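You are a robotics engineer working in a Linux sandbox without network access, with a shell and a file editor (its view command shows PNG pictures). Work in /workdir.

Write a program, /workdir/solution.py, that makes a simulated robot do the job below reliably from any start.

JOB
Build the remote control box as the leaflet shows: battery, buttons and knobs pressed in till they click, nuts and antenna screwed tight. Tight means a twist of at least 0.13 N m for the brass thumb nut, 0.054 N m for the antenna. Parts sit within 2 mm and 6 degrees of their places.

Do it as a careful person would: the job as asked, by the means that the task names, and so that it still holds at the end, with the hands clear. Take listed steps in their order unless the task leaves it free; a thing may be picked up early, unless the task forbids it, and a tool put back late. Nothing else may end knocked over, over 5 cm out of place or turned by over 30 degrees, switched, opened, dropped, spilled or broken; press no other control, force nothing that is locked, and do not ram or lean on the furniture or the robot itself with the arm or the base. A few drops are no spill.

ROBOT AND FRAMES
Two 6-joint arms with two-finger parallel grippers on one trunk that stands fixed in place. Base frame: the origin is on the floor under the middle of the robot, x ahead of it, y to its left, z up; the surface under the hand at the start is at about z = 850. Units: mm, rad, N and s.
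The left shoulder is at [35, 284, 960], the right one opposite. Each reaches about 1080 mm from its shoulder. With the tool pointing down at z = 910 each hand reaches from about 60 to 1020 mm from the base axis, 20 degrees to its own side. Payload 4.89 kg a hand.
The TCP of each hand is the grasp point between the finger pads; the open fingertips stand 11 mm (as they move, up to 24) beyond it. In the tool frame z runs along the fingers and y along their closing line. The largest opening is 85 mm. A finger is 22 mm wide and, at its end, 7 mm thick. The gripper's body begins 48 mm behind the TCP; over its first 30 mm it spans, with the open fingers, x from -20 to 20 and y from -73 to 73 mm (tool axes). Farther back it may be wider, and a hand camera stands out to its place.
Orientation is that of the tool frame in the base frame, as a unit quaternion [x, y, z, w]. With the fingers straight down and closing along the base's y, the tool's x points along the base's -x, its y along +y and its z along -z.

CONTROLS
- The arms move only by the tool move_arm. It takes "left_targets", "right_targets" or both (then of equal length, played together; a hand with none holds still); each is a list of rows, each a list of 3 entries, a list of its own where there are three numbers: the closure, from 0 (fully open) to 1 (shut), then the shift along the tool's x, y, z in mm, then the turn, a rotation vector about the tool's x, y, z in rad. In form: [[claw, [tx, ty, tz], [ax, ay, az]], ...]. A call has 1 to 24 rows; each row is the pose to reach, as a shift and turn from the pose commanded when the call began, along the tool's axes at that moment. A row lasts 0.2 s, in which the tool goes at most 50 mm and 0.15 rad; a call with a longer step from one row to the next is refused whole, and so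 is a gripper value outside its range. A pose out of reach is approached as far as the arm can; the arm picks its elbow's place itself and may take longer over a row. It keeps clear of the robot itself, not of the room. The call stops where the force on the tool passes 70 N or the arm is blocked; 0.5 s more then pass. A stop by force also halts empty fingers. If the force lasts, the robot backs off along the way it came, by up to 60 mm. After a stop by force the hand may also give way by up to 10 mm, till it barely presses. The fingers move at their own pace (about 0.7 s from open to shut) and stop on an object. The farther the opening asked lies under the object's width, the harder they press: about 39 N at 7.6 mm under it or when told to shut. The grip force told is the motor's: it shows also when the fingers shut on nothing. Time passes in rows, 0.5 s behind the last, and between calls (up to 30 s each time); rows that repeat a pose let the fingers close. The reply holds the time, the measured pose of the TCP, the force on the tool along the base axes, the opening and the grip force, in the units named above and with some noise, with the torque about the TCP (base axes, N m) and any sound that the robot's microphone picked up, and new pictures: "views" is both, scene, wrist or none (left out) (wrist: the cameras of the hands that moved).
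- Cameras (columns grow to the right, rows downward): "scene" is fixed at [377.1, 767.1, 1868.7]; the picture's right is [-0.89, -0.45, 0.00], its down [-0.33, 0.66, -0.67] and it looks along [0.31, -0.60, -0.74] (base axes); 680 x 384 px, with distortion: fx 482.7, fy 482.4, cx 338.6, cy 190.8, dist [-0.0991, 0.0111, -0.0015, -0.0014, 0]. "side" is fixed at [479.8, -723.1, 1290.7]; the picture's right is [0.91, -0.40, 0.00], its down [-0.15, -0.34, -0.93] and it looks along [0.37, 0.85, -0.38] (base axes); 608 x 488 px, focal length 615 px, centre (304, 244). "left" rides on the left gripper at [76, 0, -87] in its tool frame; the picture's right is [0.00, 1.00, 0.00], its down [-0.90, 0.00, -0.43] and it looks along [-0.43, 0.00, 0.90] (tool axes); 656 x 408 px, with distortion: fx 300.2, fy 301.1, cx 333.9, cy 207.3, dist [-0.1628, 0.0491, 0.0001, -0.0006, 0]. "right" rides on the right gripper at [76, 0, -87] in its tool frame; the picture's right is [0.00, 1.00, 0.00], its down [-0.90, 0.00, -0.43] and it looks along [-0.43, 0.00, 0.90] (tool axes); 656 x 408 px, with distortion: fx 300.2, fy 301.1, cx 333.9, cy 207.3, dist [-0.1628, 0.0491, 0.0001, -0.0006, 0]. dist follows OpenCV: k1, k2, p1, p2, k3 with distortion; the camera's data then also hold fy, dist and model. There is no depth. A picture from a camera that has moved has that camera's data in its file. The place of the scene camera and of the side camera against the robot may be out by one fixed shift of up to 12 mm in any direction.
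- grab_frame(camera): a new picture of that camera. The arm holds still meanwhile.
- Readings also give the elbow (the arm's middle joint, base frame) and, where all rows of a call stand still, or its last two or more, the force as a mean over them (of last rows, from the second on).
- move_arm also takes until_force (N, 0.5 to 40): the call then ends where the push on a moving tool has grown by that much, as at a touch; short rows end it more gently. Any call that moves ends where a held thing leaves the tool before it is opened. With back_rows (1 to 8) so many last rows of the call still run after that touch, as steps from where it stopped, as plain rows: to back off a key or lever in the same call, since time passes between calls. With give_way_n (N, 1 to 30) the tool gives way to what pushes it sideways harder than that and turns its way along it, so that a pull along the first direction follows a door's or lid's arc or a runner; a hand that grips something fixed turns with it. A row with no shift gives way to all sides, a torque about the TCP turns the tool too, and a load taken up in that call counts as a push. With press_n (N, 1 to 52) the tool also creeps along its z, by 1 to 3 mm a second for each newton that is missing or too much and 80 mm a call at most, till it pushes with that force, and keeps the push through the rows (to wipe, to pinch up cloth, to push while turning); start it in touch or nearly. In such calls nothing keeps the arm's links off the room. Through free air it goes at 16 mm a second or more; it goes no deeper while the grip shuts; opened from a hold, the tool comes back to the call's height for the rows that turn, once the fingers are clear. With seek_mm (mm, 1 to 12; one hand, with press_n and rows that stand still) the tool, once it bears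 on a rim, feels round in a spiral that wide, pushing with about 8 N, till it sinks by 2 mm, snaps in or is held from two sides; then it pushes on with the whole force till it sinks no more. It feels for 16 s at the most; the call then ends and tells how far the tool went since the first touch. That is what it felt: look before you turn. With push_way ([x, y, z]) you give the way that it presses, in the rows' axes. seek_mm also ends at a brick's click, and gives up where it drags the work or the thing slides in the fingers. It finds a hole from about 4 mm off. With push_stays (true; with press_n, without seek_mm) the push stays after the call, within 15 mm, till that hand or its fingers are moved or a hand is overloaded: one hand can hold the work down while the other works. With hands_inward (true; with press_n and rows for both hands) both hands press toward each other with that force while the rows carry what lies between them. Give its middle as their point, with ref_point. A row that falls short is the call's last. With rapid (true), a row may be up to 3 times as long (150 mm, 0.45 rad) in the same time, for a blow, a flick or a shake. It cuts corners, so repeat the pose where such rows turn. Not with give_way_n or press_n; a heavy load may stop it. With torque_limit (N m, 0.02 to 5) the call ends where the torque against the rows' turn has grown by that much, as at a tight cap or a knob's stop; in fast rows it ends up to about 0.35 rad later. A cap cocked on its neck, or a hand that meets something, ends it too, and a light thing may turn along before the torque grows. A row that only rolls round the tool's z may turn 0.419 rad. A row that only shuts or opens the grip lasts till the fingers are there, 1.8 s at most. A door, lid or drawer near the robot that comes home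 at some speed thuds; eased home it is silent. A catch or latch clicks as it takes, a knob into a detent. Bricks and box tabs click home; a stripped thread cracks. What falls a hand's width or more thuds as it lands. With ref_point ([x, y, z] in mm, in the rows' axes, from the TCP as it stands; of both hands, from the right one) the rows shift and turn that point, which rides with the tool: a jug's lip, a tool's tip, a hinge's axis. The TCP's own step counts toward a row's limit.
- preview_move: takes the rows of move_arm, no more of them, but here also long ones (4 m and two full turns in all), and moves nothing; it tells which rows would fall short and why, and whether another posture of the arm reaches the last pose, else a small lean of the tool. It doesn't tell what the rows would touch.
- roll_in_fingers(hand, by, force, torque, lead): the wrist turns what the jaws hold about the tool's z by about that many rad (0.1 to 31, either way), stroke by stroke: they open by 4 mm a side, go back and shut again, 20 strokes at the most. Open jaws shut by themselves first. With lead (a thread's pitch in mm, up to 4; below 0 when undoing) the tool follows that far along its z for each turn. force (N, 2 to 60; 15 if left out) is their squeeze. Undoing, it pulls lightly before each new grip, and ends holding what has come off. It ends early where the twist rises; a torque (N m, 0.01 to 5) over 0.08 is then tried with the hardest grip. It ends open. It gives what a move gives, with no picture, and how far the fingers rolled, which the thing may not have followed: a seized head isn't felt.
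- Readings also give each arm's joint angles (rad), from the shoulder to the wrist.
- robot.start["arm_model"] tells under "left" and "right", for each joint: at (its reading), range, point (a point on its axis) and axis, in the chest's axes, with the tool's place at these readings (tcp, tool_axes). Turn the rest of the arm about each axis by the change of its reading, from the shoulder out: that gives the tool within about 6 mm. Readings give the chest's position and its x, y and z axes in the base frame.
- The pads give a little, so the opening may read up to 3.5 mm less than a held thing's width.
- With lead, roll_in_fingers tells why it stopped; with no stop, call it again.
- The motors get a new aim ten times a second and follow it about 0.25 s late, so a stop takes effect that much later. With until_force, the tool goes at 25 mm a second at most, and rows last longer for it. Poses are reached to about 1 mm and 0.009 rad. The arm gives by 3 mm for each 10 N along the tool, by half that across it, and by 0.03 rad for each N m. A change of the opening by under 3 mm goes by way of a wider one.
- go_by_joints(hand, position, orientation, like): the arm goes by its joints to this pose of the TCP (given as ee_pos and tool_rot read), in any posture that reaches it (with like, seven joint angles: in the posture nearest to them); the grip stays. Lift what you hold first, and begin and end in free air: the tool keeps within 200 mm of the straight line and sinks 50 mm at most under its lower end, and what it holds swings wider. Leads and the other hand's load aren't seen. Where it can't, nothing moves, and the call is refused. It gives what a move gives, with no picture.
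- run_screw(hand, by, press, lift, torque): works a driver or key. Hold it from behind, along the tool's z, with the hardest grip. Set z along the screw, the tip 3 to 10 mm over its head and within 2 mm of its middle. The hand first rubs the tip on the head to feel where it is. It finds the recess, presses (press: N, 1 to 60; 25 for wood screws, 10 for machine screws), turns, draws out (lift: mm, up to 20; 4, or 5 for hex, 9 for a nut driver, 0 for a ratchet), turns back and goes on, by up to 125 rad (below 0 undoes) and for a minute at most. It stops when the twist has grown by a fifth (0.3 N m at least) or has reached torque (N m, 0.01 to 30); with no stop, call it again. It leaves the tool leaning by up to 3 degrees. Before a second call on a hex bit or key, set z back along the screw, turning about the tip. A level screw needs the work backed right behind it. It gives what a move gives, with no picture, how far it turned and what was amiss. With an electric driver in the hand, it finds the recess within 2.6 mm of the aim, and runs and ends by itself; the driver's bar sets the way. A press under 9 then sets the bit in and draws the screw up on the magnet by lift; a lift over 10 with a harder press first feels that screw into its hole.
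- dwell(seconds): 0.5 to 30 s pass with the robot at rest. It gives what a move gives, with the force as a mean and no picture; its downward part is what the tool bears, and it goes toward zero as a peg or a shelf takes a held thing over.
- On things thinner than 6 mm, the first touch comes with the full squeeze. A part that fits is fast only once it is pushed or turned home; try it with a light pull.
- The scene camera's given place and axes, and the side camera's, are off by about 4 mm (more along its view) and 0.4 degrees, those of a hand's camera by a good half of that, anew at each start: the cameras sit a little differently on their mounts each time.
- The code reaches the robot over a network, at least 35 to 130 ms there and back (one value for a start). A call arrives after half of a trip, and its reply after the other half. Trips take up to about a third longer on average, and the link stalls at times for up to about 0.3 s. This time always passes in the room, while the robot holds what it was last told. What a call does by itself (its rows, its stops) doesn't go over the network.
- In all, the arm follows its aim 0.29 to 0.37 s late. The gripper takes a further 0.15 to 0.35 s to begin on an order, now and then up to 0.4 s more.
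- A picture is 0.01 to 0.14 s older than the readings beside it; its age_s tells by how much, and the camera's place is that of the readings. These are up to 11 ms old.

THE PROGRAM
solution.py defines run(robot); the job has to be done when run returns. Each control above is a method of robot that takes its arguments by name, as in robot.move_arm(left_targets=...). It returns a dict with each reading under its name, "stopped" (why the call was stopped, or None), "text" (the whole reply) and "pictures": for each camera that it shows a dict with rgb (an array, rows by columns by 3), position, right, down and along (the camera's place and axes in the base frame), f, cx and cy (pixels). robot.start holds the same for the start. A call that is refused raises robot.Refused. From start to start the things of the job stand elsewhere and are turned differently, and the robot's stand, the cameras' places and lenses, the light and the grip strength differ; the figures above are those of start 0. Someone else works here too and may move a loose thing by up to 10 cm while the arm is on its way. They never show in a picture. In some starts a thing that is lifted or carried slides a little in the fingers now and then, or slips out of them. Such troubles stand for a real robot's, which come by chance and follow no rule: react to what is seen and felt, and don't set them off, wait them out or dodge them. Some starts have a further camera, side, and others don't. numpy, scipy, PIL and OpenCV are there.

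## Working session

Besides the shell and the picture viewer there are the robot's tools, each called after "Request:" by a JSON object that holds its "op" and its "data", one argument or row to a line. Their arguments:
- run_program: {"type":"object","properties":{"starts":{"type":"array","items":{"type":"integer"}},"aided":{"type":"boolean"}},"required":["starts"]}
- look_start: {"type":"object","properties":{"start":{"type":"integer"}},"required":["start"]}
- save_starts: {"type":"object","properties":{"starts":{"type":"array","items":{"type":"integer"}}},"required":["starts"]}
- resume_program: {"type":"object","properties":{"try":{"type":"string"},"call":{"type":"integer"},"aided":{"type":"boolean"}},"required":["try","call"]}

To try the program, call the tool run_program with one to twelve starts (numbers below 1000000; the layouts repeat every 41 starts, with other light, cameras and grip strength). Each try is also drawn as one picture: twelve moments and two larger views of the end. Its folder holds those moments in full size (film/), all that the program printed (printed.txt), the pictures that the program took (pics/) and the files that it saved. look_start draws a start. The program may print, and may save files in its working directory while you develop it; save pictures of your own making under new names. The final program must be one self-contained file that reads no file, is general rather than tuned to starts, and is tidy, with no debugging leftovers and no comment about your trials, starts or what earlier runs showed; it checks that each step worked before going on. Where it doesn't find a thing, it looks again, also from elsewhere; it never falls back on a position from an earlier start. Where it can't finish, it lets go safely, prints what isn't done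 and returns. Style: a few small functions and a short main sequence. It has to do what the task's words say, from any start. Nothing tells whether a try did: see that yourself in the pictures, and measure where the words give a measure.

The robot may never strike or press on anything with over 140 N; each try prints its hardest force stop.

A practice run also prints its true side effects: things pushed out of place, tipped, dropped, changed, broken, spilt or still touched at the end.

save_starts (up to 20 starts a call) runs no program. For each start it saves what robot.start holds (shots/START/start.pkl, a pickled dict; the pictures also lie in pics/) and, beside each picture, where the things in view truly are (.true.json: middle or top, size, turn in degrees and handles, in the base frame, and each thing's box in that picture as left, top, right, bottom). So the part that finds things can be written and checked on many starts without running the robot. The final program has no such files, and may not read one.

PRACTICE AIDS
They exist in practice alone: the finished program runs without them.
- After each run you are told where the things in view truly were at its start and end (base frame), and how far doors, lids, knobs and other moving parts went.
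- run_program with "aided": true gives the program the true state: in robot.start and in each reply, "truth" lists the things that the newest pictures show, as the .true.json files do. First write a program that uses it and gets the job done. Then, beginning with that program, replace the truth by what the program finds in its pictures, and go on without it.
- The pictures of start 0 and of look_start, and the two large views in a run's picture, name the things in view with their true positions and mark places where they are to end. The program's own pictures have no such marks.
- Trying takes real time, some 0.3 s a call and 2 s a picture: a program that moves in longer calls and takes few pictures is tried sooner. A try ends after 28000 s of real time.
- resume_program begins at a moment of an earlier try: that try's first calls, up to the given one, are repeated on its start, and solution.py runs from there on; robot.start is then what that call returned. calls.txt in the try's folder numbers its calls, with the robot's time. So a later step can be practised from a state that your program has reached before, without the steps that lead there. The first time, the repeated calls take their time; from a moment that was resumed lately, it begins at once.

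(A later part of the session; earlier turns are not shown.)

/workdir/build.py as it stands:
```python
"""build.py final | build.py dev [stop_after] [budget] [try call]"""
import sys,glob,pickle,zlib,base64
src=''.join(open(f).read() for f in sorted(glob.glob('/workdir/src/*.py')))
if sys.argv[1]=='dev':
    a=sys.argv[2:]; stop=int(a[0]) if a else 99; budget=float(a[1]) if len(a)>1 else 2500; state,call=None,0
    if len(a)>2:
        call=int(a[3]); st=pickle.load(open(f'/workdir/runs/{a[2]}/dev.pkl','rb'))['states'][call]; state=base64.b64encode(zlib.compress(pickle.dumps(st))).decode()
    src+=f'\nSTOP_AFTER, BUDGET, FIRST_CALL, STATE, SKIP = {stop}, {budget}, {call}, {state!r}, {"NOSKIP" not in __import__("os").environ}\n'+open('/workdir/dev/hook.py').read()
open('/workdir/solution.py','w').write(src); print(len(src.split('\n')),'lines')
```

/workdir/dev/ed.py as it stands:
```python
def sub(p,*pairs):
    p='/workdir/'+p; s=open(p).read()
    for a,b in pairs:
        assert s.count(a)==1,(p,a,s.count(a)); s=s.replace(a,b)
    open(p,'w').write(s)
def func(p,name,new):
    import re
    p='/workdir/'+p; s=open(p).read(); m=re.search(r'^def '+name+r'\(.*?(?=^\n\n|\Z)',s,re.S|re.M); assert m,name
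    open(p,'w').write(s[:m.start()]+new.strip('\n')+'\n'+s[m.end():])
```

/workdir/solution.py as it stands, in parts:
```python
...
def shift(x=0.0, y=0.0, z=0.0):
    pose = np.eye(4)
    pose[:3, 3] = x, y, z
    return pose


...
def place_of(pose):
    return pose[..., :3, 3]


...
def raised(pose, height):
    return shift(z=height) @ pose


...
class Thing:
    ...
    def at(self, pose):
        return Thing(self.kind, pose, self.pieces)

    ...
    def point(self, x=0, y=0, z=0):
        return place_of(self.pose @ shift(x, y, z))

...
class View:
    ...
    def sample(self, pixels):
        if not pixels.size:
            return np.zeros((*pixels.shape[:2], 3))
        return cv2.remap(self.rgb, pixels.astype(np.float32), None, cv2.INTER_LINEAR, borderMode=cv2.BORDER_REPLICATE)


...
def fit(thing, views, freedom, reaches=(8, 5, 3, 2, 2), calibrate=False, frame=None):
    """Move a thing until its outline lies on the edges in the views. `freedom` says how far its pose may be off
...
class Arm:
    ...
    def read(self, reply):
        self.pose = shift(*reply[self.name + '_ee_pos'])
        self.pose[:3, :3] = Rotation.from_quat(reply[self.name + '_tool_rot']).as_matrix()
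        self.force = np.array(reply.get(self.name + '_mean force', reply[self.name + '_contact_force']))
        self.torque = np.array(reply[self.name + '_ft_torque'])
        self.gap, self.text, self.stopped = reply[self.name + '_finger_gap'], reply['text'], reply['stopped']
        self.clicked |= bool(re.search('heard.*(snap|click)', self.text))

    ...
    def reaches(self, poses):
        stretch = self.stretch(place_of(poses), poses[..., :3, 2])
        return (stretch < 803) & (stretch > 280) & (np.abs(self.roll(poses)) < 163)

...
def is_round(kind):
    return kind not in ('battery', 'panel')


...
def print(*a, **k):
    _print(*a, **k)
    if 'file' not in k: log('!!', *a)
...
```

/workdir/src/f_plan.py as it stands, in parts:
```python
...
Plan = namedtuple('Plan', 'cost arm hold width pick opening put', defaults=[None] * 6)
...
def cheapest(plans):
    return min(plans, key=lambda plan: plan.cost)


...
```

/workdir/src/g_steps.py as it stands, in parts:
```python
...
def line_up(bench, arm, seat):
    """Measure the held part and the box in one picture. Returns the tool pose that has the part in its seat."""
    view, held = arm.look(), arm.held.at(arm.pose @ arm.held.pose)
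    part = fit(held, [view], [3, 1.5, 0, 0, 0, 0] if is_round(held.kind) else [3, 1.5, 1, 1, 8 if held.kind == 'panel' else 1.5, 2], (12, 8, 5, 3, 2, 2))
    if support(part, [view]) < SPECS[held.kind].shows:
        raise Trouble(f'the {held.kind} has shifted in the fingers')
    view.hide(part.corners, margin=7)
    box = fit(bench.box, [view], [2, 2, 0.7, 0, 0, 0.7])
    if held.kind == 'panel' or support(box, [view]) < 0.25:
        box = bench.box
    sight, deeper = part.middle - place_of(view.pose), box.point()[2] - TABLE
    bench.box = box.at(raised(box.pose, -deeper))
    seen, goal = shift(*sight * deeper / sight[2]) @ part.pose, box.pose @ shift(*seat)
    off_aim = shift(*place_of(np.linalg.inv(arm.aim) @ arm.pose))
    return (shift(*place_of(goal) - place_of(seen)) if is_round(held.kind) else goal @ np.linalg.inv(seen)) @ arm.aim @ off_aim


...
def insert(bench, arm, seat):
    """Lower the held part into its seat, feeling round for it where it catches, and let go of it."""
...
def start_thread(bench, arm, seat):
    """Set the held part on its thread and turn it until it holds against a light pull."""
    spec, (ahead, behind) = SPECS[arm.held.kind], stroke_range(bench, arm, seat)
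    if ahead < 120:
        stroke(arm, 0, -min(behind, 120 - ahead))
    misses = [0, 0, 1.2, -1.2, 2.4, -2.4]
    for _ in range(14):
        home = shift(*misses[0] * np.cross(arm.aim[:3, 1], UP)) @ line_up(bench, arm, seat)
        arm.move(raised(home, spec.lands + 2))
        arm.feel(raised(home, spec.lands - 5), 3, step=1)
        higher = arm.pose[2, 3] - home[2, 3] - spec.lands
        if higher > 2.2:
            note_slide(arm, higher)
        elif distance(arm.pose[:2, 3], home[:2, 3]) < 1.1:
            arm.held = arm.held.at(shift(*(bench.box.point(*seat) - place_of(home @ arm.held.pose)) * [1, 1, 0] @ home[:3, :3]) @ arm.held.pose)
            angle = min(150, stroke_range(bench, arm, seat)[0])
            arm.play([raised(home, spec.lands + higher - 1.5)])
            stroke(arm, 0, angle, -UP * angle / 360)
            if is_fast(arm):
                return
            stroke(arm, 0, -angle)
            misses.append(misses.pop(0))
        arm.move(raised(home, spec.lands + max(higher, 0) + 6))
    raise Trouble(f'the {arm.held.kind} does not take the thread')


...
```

```bash
cd /workdir; python3 build.py final; python3 -m pyflakes solution.py 2>&1 | head; grep -n -i 'start [0-9]\|debug\|truth\|trial\|todo\|open(\|pickle' solution.py | head; awk 'length>150' solution.py | wc -l; cat src/e_bench.py | cut -c1-200
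```

```text
1451 lines
python3.13: No module named pyflakes
336:        trials = change + np.vstack([np.zeros(12), 0.01 * np.eye(12)[:size]])
337:        poses = frame @ nudge(trials) @ inner
340:            cameras = view.given @ nudge(offset + trials[:, 6:]) if calibrate else view.pose
1


# ---------------------------------------------------------------- finding the things

# How a part may lie: how it is tipped, how far its pose may then be off along and about the room's axes,
# and how much better than a standing part it has to explain the pictures.
LEVEL, PERCHED, LYING, LEANING = [6, 6, 0, 0, 0, 20], [6, 6, 8, 0, 0, 20], [6, 6, 0.5, 2, 2, 20], [6, 6, 6, 20, 20, 20]
ROUND_POSTURES = [[(tip(0), LEVEL, 0), (tip(180), LEVEL, 0.03)], [(tip(0), PERCHED, 0.08)], [(tip(87), LYING, 0.04)],
                  [(tip(35), LEANING, 0.15)]]
BATTERY_POSTURES = [[(tip(0), LEVEL, 0)], [(tip(0), PERCHED, 0.08)], [(tip(90), LYING, 0.04), (pitch(90), LYING, 0.04)],
                    [(tip(angle), LEANING, 0.15) for angle in (25, -25, 90)]]
# What gives a part away from above: a shape, its colour, the width of the rim around it and the least contrast.
SIGNS = [('red button', 'red', 6, 0.12), ('green button', 'green', 6, 0.2), ('blue button', 'blue', 6, 0.2),
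         ('yellow button', 'yellow', 6, 0.3), ('nut', 'yellow', 6, 0.08), ('knob', 'light', 2, 0.25), ('knob', 'dark', 6, 0.7)]
FAINT_SIGNS = {'knob': [('knob', 'black', 6, 0.5)]}
SMALL_PARTS = ['battery', 'nut', 'antenna', 'knob', *[colour + ' button' for colour in RINGS]]
BELIEVABLE = 0.33
# Spots to look at, in the box's axes: where the parts are laid out, and all around.
PARTS_SIDE = [(200, -30), (380, -30), (350, 160)]
ALL_AROUND = [[(0, 20), *PARTS_SIDE], [(300, -220), (100, -200)], [(-100, -200), (-200, -10)]]


class Bench:
    """The arms, and what is known of the things before them. The box is the case with the parts it has got."""

    def __init__(self, robot):
        self.robot, self.room = robot, Room()
        self.left, self.right = Arm(robot, 'left', self.room), Arm(robot, 'right', self.room)
        self.box, self.fixtures, self.loose, self.seats, self.disturbed = None, [], [], [], False

    def furnish(self, pose, leaflets):
        self.box, self.room.front = Thing('case', pose), -pose[:3, 1]
        self.fixtures = [Thing('board', pose), Thing('furniture', pose), *[Thing('leaflet', leaflet) for leaflet in leaflets]]
        self.room.furnish(self.fixtures)
        self.refresh()

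    def refresh(self, without=None):
        self.room.update([self.box, *[thing for thing in self.loose if thing is not without]])

    def use(self, arm):
        """Have the other arm out of the way."""
        (self.right if arm is self.left else self.left).park()
        return arm

    def local(self, points):
        return (points - self.box.point()) @ self.box.pose[:3, :3]

    def nearer_arm(self, point):
        return self.use(self.left if self.local(point)[0] < -100 else self.right)

    def is_at_box(self, point):
        return (np.abs(self.local(point)[:2]) < (100, 63)).all()

    def floor(self, points):
        """The height of what a part would rest on."""
        x, y, _ = np.moveaxis(np.abs(self.local(points)), -1, 0)
        in_box = CASE_FLOOR if self.box.kind == 'case' else PANEL_FACE
        return TABLE + np.select([(x < 95) & (y < 58), (x < 312) & (y < 92)], [in_box, BOARD_TOP], 0)

    def rested(self, kind, turned, place):
        """A part turned this way and resting at this place."""
        part = Thing(kind, shift(*place - Thing(kind, turned).middle) @ turned)
        return part.at(raised(part.pose, self.floor(place) - part.corners[:, 2].min()))


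def is_round(kind):
    return kind not in ('battery', 'panel')


def is_standing(part):
    return part.pose[2, 2] > 0.9999


def colour_of(kind):
    return SHAPES[kind][0].colour


def best_of(things, views):
    return max(things, key=lambda thing: support(thing, views))


def find_board(bench):
    """Find the board roughly, in the first pictures or else in new ones with the hands turned."""
    pictures = list(bench.robot.start['pictures'].values())
    for roll in (60, -120, 0):
        mosaic = Mosaic([View(picture) for picture in pictures], shift(720, 0, TABLE + BOARD_TOP), (700, 700), 6)
        boards = mosaic.search('board', 'greenish', range(-177, 0, 3), rim=18)
        if boards:
            return raised(boards[0], -BOARD_TOP)
        for arm in (bench.left, bench.right):
            arm.move(arm.aim @ spin(roll))
        pictures += [bench.robot.grab_frame(camera=name)['pictures'][name] for name in ('scene', 'left', 'right')]
    raise Trouble('the board is not to be seen')


def spot_box(bench, views):
    """The box where the views show it: by the circuit board in the open case, later by the panel."""
    kind, colour, height = ('case', 'green', 14) if bench.box.kind == 'case' else ('panel', 'navy', PANEL_FACE)
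    guesses = Mosaic(views, raised(bench.box.pose, height), (260, 130), 2).search(kind, colour)
    poses = [bench.box.pose] + [raised(pose, -height) for pose in guesses[:3]]
    return best_of([fit(bench.box.at(pose), views, [8, 8, 0, 0, 0, 4], (16, 12, 8, 5, 3)) for pose in poses], views)


def measure_box(bench, arm, rolls):
    """Measure the box and tune the hand's camera on it. Returns the views, or none if the box does not look right."""
    views, camera = bench.use(arm).look_at(bench.box.point(0, 0, 30), 130, rolls), copy.copy(arm.camera)
    box = fit(spot_box(bench, views), views, [3, 3, 0, 0, 0, 1.5], (12, 8, 5, 3, 2, 2), calibrate=True)
    if support(box, views) < BELIEVABLE:
        arm.camera = camera
        return []
    bench.box = box
    bench.refresh()
    return views


def find_things(bench):
    """Find the case, the panel, the leaflet and the small parts."""
    board = find_board(bench)
    bench.furnish(board, [board @ shift(x) @ LEAFLET for x in (-120, 120)])
    for along in (0, -100, 100):
        views = bench.use(bench.left).look_at(bench.box.point(along, 0, 30), 200, [0])
        case = spot_box(bench, views)
        if support(case, views) > 0.25:
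            break
    bench.furnish(case.pose, [case.pose @ shift(x) @ LEAFLET for x in (-80, 50)])
    for arm in (bench.left, bench.right):
        near_views = measure_box(bench, arm, (-80, 0, 80))
        if not near_views:
            raise Trouble('the case is not to be seen')
        views += near_views
        find_leaflet(bench, views)
        if arm is bench.left:
            find_panel(bench, [(-210, -20)])
    survey(bench, PARTS_SIDE, 0)


def find_leaflet(bench, views):
    """Narrow down where the leaflet stands by the dark picture on it."""
    guesses = Mosaic(views, bench.box.pose @ LEAFLET @ shift(110, 40), (170, 80), 2).search('leaflet', 'dark')
    leaflets = [fit(Thing('leaflet', pose), views, [4, 4, 3, 1, 0, 0]) for pose in guesses[:3]]
    if leaflets and support(best_of(leaflets, views), views) > 0.55:
        bench.furnish(bench.box.pose, [best_of(leaflets, views).pose])


def find_panel(bench, spots):
    """Look for the loose panel at these spots of the bench, one after the other."""
    for spot in spots:
        point = bench.box.point(*spot, 26)
        views = bench.nearer_arm(point).look_at(point, 190, [0])
        for height in (26, PANEL_FACE):
            mosaic = Mosaic(views, bench.box.pose @ shift(*spot, height), (260, 240), 3, hidden=bench.fixtures)
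            guesses = [pose @ spin(flip) for pose in mosaic.search('panel', 'navy', range(0, 180, 6), rim=9)[:2] for flip in (0, 180)]
            panels = [fit(Thing('panel', pose), views, [10, 10, 8, 10, 10, 8], (16, 16, 12, 12, 8, 8, 5, 3)) for pose in guesses]
            if panels and support(best_of(panels, views), views) > BELIEVABLE:
                bench.loose = [thing for thing in bench.loose if thing.kind != 'panel'] + [best_of(panels, views)]
                return bench.refresh()


def print_on(battery, views):
    """How clearly the views show print on the battery's upper face; below zero where it is blank."""
    face, clearness = apply(battery.pose, grid(np.arange(-6, 21, 0.5), np.arange(-10, 10, 0.5), [17.2])), 0
    for view in views:
        facing, pixels = unit(place_of(view.pose) - battery.middle) @ battery.pose[:3, 2], view.project(face).reshape(54, 40, 2)
        if facing > 0.15 and view.sees(pixels).all():
            strokes = cv2.morphologyEx(strength('light', view.sample(pixels)), cv2.MORPH_BLACKHAT, disc(6))
            clearness += facing * (np.percentile(strokes, 95) - 0.13)
    return clearness


def recognise(bench, colour, place, views, enough):
    """The part of this colour, in the posture that explains the views best, with its score.
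    Unlikely postures are tried only while no score is high enough."""
    uneven, found = bench.is_at_box(place) or np.ptp(bench.floor(place + lathe((18, 0)))) > 3, []

    def try_out(guess, freedom, handicap):
        part = fit(guess, views, freedom, frame=shift(*guess.middle))
        capless = part.kind == 'knob' and part.pose[2, 2] < -0.9
        found.append((support(part, views) - (min(handicap, 0.05) if uneven else handicap) - 0.07 * capless, part))

    for stage in range(len(ROUND_POSTURES)):
        for kind in [kind for kind in SMALL_PARTS if colour_of(kind) == colour]:
            for tipped, freedom, handicap in (ROUND_POSTURES if is_round(kind) else BATTERY_POSTURES)[stage]:
                for yaw in [0] if is_round(kind) and tilt_of(tipped) < 1 else range(0, 360, 30):
                    try_out(bench.rested(kind, spin(yaw) @ tipped, place), freedom, handicap)
        if max(score for score, _ in found) > enough:
            break
    else:
        for _, part in sorted(found, key=lambda pair: -pair[0])[:3]:
            try_out(part, LEANING, 0.15)
    score, part = max(found, key=lambda pair: pair[0])
    if part.kind == 'battery':
        part = max(part, part.at(part.pose @ shift(z=17.2) @ tip(180)), key=lambda battery: print_on(battery, views))
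    return score, part


def scan(bench, views, centre, sides, wanted, only=False):
    """Bring the list of loose parts up to date in an area around the centre, for all colours or only for that of the
    wanted kind. On the box nothing but the wanted kind counts."""
    area = shift(*centre[:2], TABLE) @ shift(*-bench.box.point()) @ bench.box.pose
    hidden = [bench.box, *bench.fixtures, *[thing for thing in bench.loose if thing.kind == 'panel']]
    mosaic = Mosaic(views, area, np.add(sides, 20), 1, lambda points: bench.floor(points) + 15, hidden)
    sought, found = wanted and colour_of(wanted), []

    def is_looked_over(colour, point):
        inside = (np.abs(bench.local(point) - bench.local(centre))[:2] < sides).all()
        return inside and (colour == sought or not (only or bench.is_at_box(point)))

    def is_open_ground(point):
        x, y, _ = bench.local(point)
        taken = [seat[:2] for seat in bench.seats[2:]] + [bench.local(part.middle)[:2] for part in found]
        return -330 < x < 486 and y > -335 and all(distance((x, y), spot) > 15 for spot in taken)

    def follow(sign, shade, rim, least):
        colour = colour_of(sign)
        places = [place_of(pose) for pose in mosaic.search(sign, shade, rim=rim, least=least)]
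        for place in [place for place in places if is_looked_over(colour, place)][:10]:
            if is_open_ground(place):
                score, part = recognise(bench, colour, place, views, 0.55 if colour == sought else 0.42)
                if bench.is_at_box(place):
                    believed = score > BELIEVABLE and part.kind == wanted
                else:
                    believed = score > (0.2 if 'button' in part.kind else BELIEVABLE)
                if believed:
                    found.append(part)

    def is_kept(thing):
        seen = is_looked_over(colour_of(thing.kind), thing.middle) and any(view.sees(view.project([thing.middle]))[0] for view in views)
        renewed = any(colour_of(part.kind) == colour_of(thing.kind) and distance(thing.middle, part.middle) < 15 for part in found)
        return thing.kind == 'panel' or not (seen or renewed)

    for sign in SIGNS:
        follow(*sign)
    for sign in FAINT_SIGNS.get(wanted, []):
        if all(part.kind != wanted for part in found):
            follow(*sign)
    bench.loose = list(filter(is_kept, bench.loose)) + found
    bench.refresh()


def survey(bench, spots, roll, wanted=None):
    """Look over the bench from above these spots, for all small parts or for the wanted kind."""
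    points = [bench.box.point(*spot, 10) for spot in spots]
    views = [view for point in points for view in bench.nearer_arm(point).look_at(point, 200, [roll])]
    low, high = np.min(spots, 0) - 135, np.max(spots, 0) + 135
    scan(bench, views, bench.box.point(*(low + high) / 2), (high - low) / 2, wanted, only=bool(wanted))


def look_closely(bench, guess):
    """Measure a part from near by. Returns it with the views, or None if it is not there."""
    arm = bench.nearer_arm(guess.middle)
    if guess.kind == 'panel':
        views = arm.look_at(guess.middle, 120, (-45, 45))
        panel = fit(guess, views, [5, 5, 5, 5, 5, 5], (12, 8, 5, 3, 2, 2))
        bench.loose.remove(guess)
        bench.loose += [panel] * (support(panel, views) > BELIEVABLE)
    else:
        views = arm.look_at(guess.middle, 90, (-50, 50) if is_standing(guess) and not bench.disturbed else (-110, 0, 110))
        bench.loose.remove(guess)
        scan(bench, views, guess.middle, (70, 70), guess.kind)
    near = [thing for thing in bench.loose if thing.kind == guess.kind and distance(thing.middle, guess.middle) < 20]
    return near and (near[0], views)


def locate(bench, kind):
    """Find a loose part of this kind and look at it closely. Returns it with the views."""
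    rounds = [(spots, roll) for roll in (0, 80, -80) for spots in ALL_AROUND]
    for _ in range(20):
        known = [thing for thing in bench.loose if thing.kind == kind]
        if known:
            seen = look_closely(bench, min(known, key=lambda thing: (not bench.is_at_box(thing.middle), not is_standing(thing),
                                                                     distance(thing.middle, bench.box.point()))))
            if seen:
                return seen
        elif not rounds:
            break
        elif kind == 'panel':
            find_panel(bench, [(-120, -10), *rounds.pop(0)[0]])
        else:
            survey(bench, *rounds.pop(0), kind)
    raise Trouble(f'no {kind} is to be seen')
```

```bash
cd /workdir; python3 - <<'E'
import ast,re,collections
src=open('solution.py').read(); t=ast.parse(src)
used=collections.Counter(n.id for n in ast.walk(t) if isinstance(n,ast.Name) and isinstance(n.ctx,ast.Load))+collections.Counter(n.attr for n in ast.walk(t) if isinstance(n,ast.Attribute) and isinstance(n.ctx,ast.Load))
defs=[n.name for n in ast.walk(t) if isinstance(n,(ast.FunctionDef,ast.ClassDef))]+[n.id for n in ast.walk(t) if isinstance(n,ast.Name) and isinstance(n.ctx,ast.Store)]+[n.attr for n in ast.walk(t) if isinstance(n,ast.Attribute) and isinstance(n.ctx,ast.Store)]+[(a.asname or a.name) for n in ast.walk(t) if isinstance(n,(ast.Import,ast.ImportFrom)) for a in n.names]
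print('unused',sorted({d for d in defs if not used[d]}))
print('longest functions',sorted([(n.end_lineno-n.lineno+1,n.name) for n in ast.walk(t) if isinstance(n,ast.FunctionDef)])[-6:])
E
awk 'length>140{print FILENAME":"FNR": "length}' src/*.py; grep -n '#' src/*.py | grep -v -- '------' | cut -c1-190; sed -n 40,175p src/f_plan.py | cut -c1-170
```

```text
unused ['_', '__init__']
longest functions [(24, 'recognise'), (24, 'start_thread'), (25, 'fit'), (26, 'best_plan'), (28, 'install'), (42, 'scan')]
src/c_vision.py:192: 141
src/f_plan.py:49: 146
src/f_plan.py:102: 149
src/g_steps.py:103: 153
src/g_steps.py:214: 144
src/b_shapes.py:28:# A shape's origin is the middle of its foot. The panel's is the middle of its face, the leaflet's is the
src/b_shapes.py:29:# middle of its face's lower edge, and those of the case, the board and the furniture lie on the table.
src/e_bench.py:5:# How a part may lie: how it is tipped, how far its pose may then be off along and about the room's axes,
src/e_bench.py:6:# and how much better than a standing part it has to explain the pictures.
src/e_bench.py:12:# What gives a part away from above: a shape, its colour, the width of the rim around it and the least contrast.
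src/e_bench.py:18:# Spots to look at, in the box's axes: where the parts are laid out, and all around.
src/f_plan.py:5:# A grip: a frame on the part whose y axis is the closing line, the part's width there, how far the fingertips reach
src/f_plan.py:6:# beyond the frame's origin, and how much less will do where room is short.
src/f_plan.py:8:# grips: the first is the one for the seat, the others serve to turn a part over; lands: how high over its seat a part
src/f_plan.py:9:# meets it; enters: from which height on the seat guides it; freed: how high over its seat the hand lets go; twist: the
src/f_plan.py:10:# torque in N m that makes it tight; squeeze: the opening asked for in quick turns; rights: the tilt from which it falls
src/f_plan.py:11:# back upright; shows: the least share of its outline that is seen in the hand; weight: in N.
src/f_plan.py:26:# hold: the tool's pose on the part; pick and put: the tool's poses at both ends. Costs are roughly in seconds.
             @ nudge(np.column_stack([-across, 0 * across, -short * grip.spare, np.zeros((len(ways), 3))])) for grip in grips]
    return np.vstack(poses), np.repeat([grip.width for grip in grips], len(ways)), np.tile(np.abs(across) / 3 + 4 * short, len(grips))


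def effort(arm, poses, rise=20):
    """The cost of tool poses as far as the arm's reach and posture go."""
    lean = np.degrees(np.arccos(np.clip(-poses[..., 2, 2], -1, 1)))
    costs, poses, lean, down = np.full(lean.shape, np.inf), poses[lean < 66], lean[lean < 66], lean < 66
    across = np.maximum(0, -arm.side * poses[:, 1, 3] - 50)
    costs[down] = np.where(arm.reaches(poses) & arm.reaches(raised(poses, rise)), 0.3 * lean + np.abs(arm.roll(poses)) / 80 + across / 20, np.inf)
    return costs


def with_clearance(arm, poses, costs, *openings):
    """The costs, raised where the hand comes near to something at any of the openings."""
    costs, possible = costs.copy(), np.isfinite(costs)
    if possible.any():
        clear = np.all([arm.room.headroom(arm, poses[possible], opening) > 0 for opening in openings], axis=0)
        costs[possible] += TIGHTNESS_COSTS[clear.sum(0)]
    return costs


def free_runs(possible):
    """For each spin, how many degrees it may go on clockwise and how many back."""
    return [SPIN_STEP * np.cumprod([np.roll(possible, -way * step) for step in range(1, len(possible))], axis=0).sum(0) for way in (1, -1)]


def stroke_costs(costs, turns):
    """Add what the strokes cost when a thread is begun at each spin; they keep away from tight spots."""
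    options = []
    for slack in (8, 30):
        possible = costs < costs.min() + slack
        ahead, behind = free_runs(possible)
        strokes = 360 * turns / np.maximum(ahead + behind, 1)
        options.append(np.where(possible & (ahead >= 40), costs + slack + 4 * strokes + 400 / np.maximum(ahead, 1), np.inf))
    return np.min(options, axis=0)


def best_plan(arm, part, goals, goal_costs=0, box=None):
    """The cheapest way for this arm to take the part to one of the goals, which are on the box if it is given."""
    spec, (ways, widths, costs) = SPECS[part.kind], holds(part.kind, bool(box))
    starts = part.pose @ SPINS if is_round(part.kind) else part.pose[None]
    picks, puts = starts @ ways[:, None], goals @ ways[:, None]
    pick_costs = effort(arm, picks) + 40 * np.abs(picks[..., 2, 1]) * is_round(part.kind)
    put_costs = effort(arm, puts, 10 + (spec.lands - spec.freed if box else 10)) + goal_costs
    if box:
        put_costs += distance(apply(puts, [[76, 0, -87]])[..., 0, :2], box.point()[:2]) / 30
    if not is_round(part.kind):
        put_costs += np.maximum(arm.stretch(place_of(puts), puts[..., :3, 2]) - 775, 0) / 3
    costs += 6 * arm.is_parked()
    bounds, best = costs + pick_costs.min(1) + put_costs.min(1), NO_PLAN
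    for k in np.argsort(bounds):
        if bounds[k] >= best.cost:
            break
        putting = with_clearance(arm, puts[k], put_costs[k], widths[k] + 6)
        if box and spec.twist and np.isfinite(putting.min()):
            putting = stroke_costs(putting, spec.lands)
        put = puts[k][putting.argmin()]
        for room, extra in ((14, 0), (7, 5), (4.5, 20)):
            if costs[k] + pick_costs[k].min() + putting.min() + extra < best.cost:
                picking = with_clearance(arm, picks[k], pick_costs[k], widths[k] + room, widths[k])
                pick = picks[k][(picking + np.abs(arm.roll(picks[k]) - arm.roll(put)) / 50).argmin()]
                best = cheapest([best, Plan(costs[k] + picking.min() + putting.min() + extra, arm, ways[k], widths[k], pick, widths[k] + room, put)])
    return best


def cheapest(plans):
    return min(plans, key=lambda plan: plan.cost)


def free_spot(bench, kind):
    """A free place on the table that both arms reach."""
    reach = 100 if kind == 'panel' else 50
    spots = np.array([bench.box.point(x, y) for x, y in sorted(grid(range(-200, 301, 20), [-190, -220, -250]).tolist(),
                                                                key=lambda spot: distance(spot, (80, -190)))])
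    around = np.vstack([lathe((radius, 0)) for radius in np.linspace(0, reach, 5)])
    return spots[bench.room.above(spots[:, None] + around, 20).min(1).round().argmax()]


def table_plan(bench, arm, part):
    """Plan a move to a free spot: so that the part stands or falls upright if that can be done, else onto its side
    with its top toward the arm, else upside down."""
    spot, rights = free_spot(bench, part.kind), SPECS[part.kind].rights
    options = [(turned, 0, 0) for turned in SPINS[::3]]
    if part.kind != 'panel' and not is_standing(part):
        tilts = [(share * rights, 20 * share) for share in (0.1, 0.5, 1)] + [(87, 100), (87 + rights / 2, 120), (180, 250)]
        for (tilt, cost), side, way, turned in itertools.product(tilts, (1, -1), (pitch, tip), SPINS[::6]):
            turned = turned @ way(side * tilt)
            options.append((turned, 2, cost + 25 * (tilt > 80) * (1 - turned[:3, 2] @ unit(arm.base - spot))))
    goals = np.array([raised(bench.rested(part.kind, turned, spot).pose, drop) for turned, drop, _ in options])
    return best_plan(arm, part, goals, np.array([cost for _, _, cost in options]))


def seat_plan(bench, part, seat):
    goal = bench.box.pose @ shift(*seat) @ shift(z=SPECS[part.kind].freed)
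    goals = goal @ SPINS if is_round(part.kind) else goal[None]
    return cheapest(best_plan(arm, part, goals, box=bench.box) for arm in (bench.right, bench.left))


def next_move(bench, part, seat):
    """Plan the part's next move. Returns the plan and whether it leads to the seat."""
    bench.refresh(without=part)
    direct = seat_plan(bench, part, seat) if is_standing(part) or part.kind == 'panel' else NO_PLAN
    if direct.cost < DETOUR_COST:
        return direct, True
    first = cheapest(table_plan(bench, arm, part) for arm in (bench.right, bench.left))
    if direct is NO_PLAN:
        return first, False
    if first.cost + DETOUR_COST < direct.cost:
        then = seat_plan(bench, part.at(first.put @ np.linalg.inv(first.hold)), seat)
        if first.cost + then.cost + DETOUR_COST < direct.cost:
            return first, False
    return direct, True


def pressing_plan(arm, point):
    """Plan to press on a point with the tips of the shut fingers."""
    ways = [pitch(lean) @ DOWN @ spin(roll) @ shift(*np.sign(lean) * np.array(edge), -tip_length(0))
            for roll, edge in ((0, (10.5, 0)), (90, (0, -6))) for lean in range(-45, 46, 5)]
    poses = (shift(*point) @ SPINS[:, None] @ ways).reshape(-1, 4, 4)
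    costs = effort(arm, poses, 25) + distance(rotation_of(np.linalg.inv(arm.aim) @ poses), 0) / 10 + 100 * np.abs(poses[:, 2, 1])
    costs = with_clearance(arm, poses, costs, 0)
    return Plan(costs.min(), arm, put=poses[costs.argmin()])


def dragging_plan(bench, part):
    """Plan to draw a part toward more open ground with a fingertip on its top. Returns the plan and the way."""
    ways, around, corners = lathe((25, 0)), np.vstack([lathe((radius, 0)) for radius in (5, 15, 25, 35)]), part.corners
    crowding = np.clip(-bench.room.above(part.middle + np.array([0.5, 1])[:, None, None, None] * ways[:, None] + around, 1), 0, 40)
    top = np.append(corners[:, :2].mean(0), corners[:, 2].max())
    return cheapest(pressing_plan(arm, top) for arm in (bench.right, bench.left)), ways[crowding.mean((0, 2)).argmin()]
```

```bash
cd /workdir; python3 build.py final; cp solution.py /tmp/before.py; python3 - <<'E'
import sys; sys.path.insert(0,'dev')
from ed import *
sub('src/f_plan.py',("costs[down] = np.where(arm.reaches(poses) & arm.reaches(raised(poses, rise)), 0.3 * lean","costs[down] = np.where(arm.reaches(poses) & arm.reaches(raised(poses, rise)),\n                           0.3 * lean"),
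 ("best = cheapest([best, Plan(costs[k] + picking.min() + putting.min() + extra, arm, ways[k], widths[k], pick, widths[k] + room, put)])","cost = costs[k] + picking.min() + putting.min() + extra\n                best = cheapest([best, Plan(cost, arm, ways[k], widths[k], pick, widths[k] + room, put)])"))
sub('src/g_steps.py',("    part = fit(held, [view], [3, 1.5, 0, 0, 0, 0] if is_round(held.kind) else [3, 1.5, 1, 1, 8 if held.kind == 'panel' else 1.5, 2], (12, 8, 5, 3, 2, 2))","    freedom = [3, 1.5, 0, 0, 0, 0] if is_round(held.kind) else [3, 1.5, 1, 1, 8 if held.kind == 'panel' else 1.5, 2]\n    part = fit(held, [view], freedom, (12, 8, 5, 3, 2, 2))"),
 ("            arm.held = arm.held.at(shift(*(bench.box.point(*seat) - place_of(home @ arm.held.pose)) * [1, 1, 0] @ home[:3, :3]) @ arm.held.pose)","            off_axis = (bench.box.point(*seat) - place_of(home @ arm.held.pose)) * [1, 1, 0]\n            arm.held = arm.held.at(shift(*off_axis @ home[:3, :3]) @ arm.held.pose)"))
E
python3 build.py final; diff /tmp/before.py solution.py | cut -c1-170; python3 -c "import solution"; cp -r src old/src_029; cp solution.py old/final_029.py; md5sum solution.py; python3 -c "
import random; random.seed(7); l=random.sample(range(40),23); print([40]+[x+41*random.randrange(5,200) for x in l])"
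```

```text
1451 lines
1455 lines
995c995,996
<     costs[down] = np.where(arm.reaches(poses) & arm.reaches(raised(poses, rise)), 0.3 * lean + np.abs(arm.roll(poses)) / 80 + across / 20, np.inf)
---
>     costs[down] = np.where(arm.reaches(poses) & arm.reaches(raised(poses, rise)),
>                            0.3 * lean + np.abs(arm.roll(poses)) / 80 + across / 20, np.inf)
1048c1049,1050
<                 best = cheapest([best, Plan(costs[k] + picking.min() + putting.min() + extra, arm, ways[k], widths[k], pick, widths[k] + room, put)])
---
>                 cost = costs[k] + picking.min() + putting.min() + extra
>                 best = cheapest([best, Plan(cost, arm, ways[k], widths[k], pick, widths[k] + room, put)])
1219c1221,1222
<     part = fit(held, [view], [3, 1.5, 0, 0, 0, 0] if is_round(held.kind) else [3, 1.5, 1, 1, 8 if held.kind == 'panel' else 1.5, 2], (12, 8, 5, 3, 2, 2))
---
>     freedom = [3, 1.5, 0, 0, 0, 0] if is_round(held.kind) else [3, 1.5, 1, 1, 8 if held.kind == 'panel' else 1.5, 2]
>     part = fit(held, [view], freedom, (12, 8, 5, 3, 2, 2))
1330c1333,1334
<             arm.held = arm.held.at(shift(*(bench.box.point(*seat) - place_of(home @ arm.held.pose)) * [1, 1, 0] @ home[:3, :3]) @ arm.held.pose)
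---
>             off_axis = (bench.box.point(*seat) - place_of(home @ arm.held.pose)) * [1, 1, 0]
>             arm.held = arm.held.at(shift(*off_axis @ home[:3, :3]) @ arm.held.pose)
3e1606cee1371c210e3c3962870412ab  solution.py
[40, 2562, 6815, 6790, 6317, 824, 6266, 6320, 4369, 733, 2530, 672, 6060, 1600, 3241, 4605, 1718, 5889, 1442, 6223, 3420, 6092, 7366, 2122]
```

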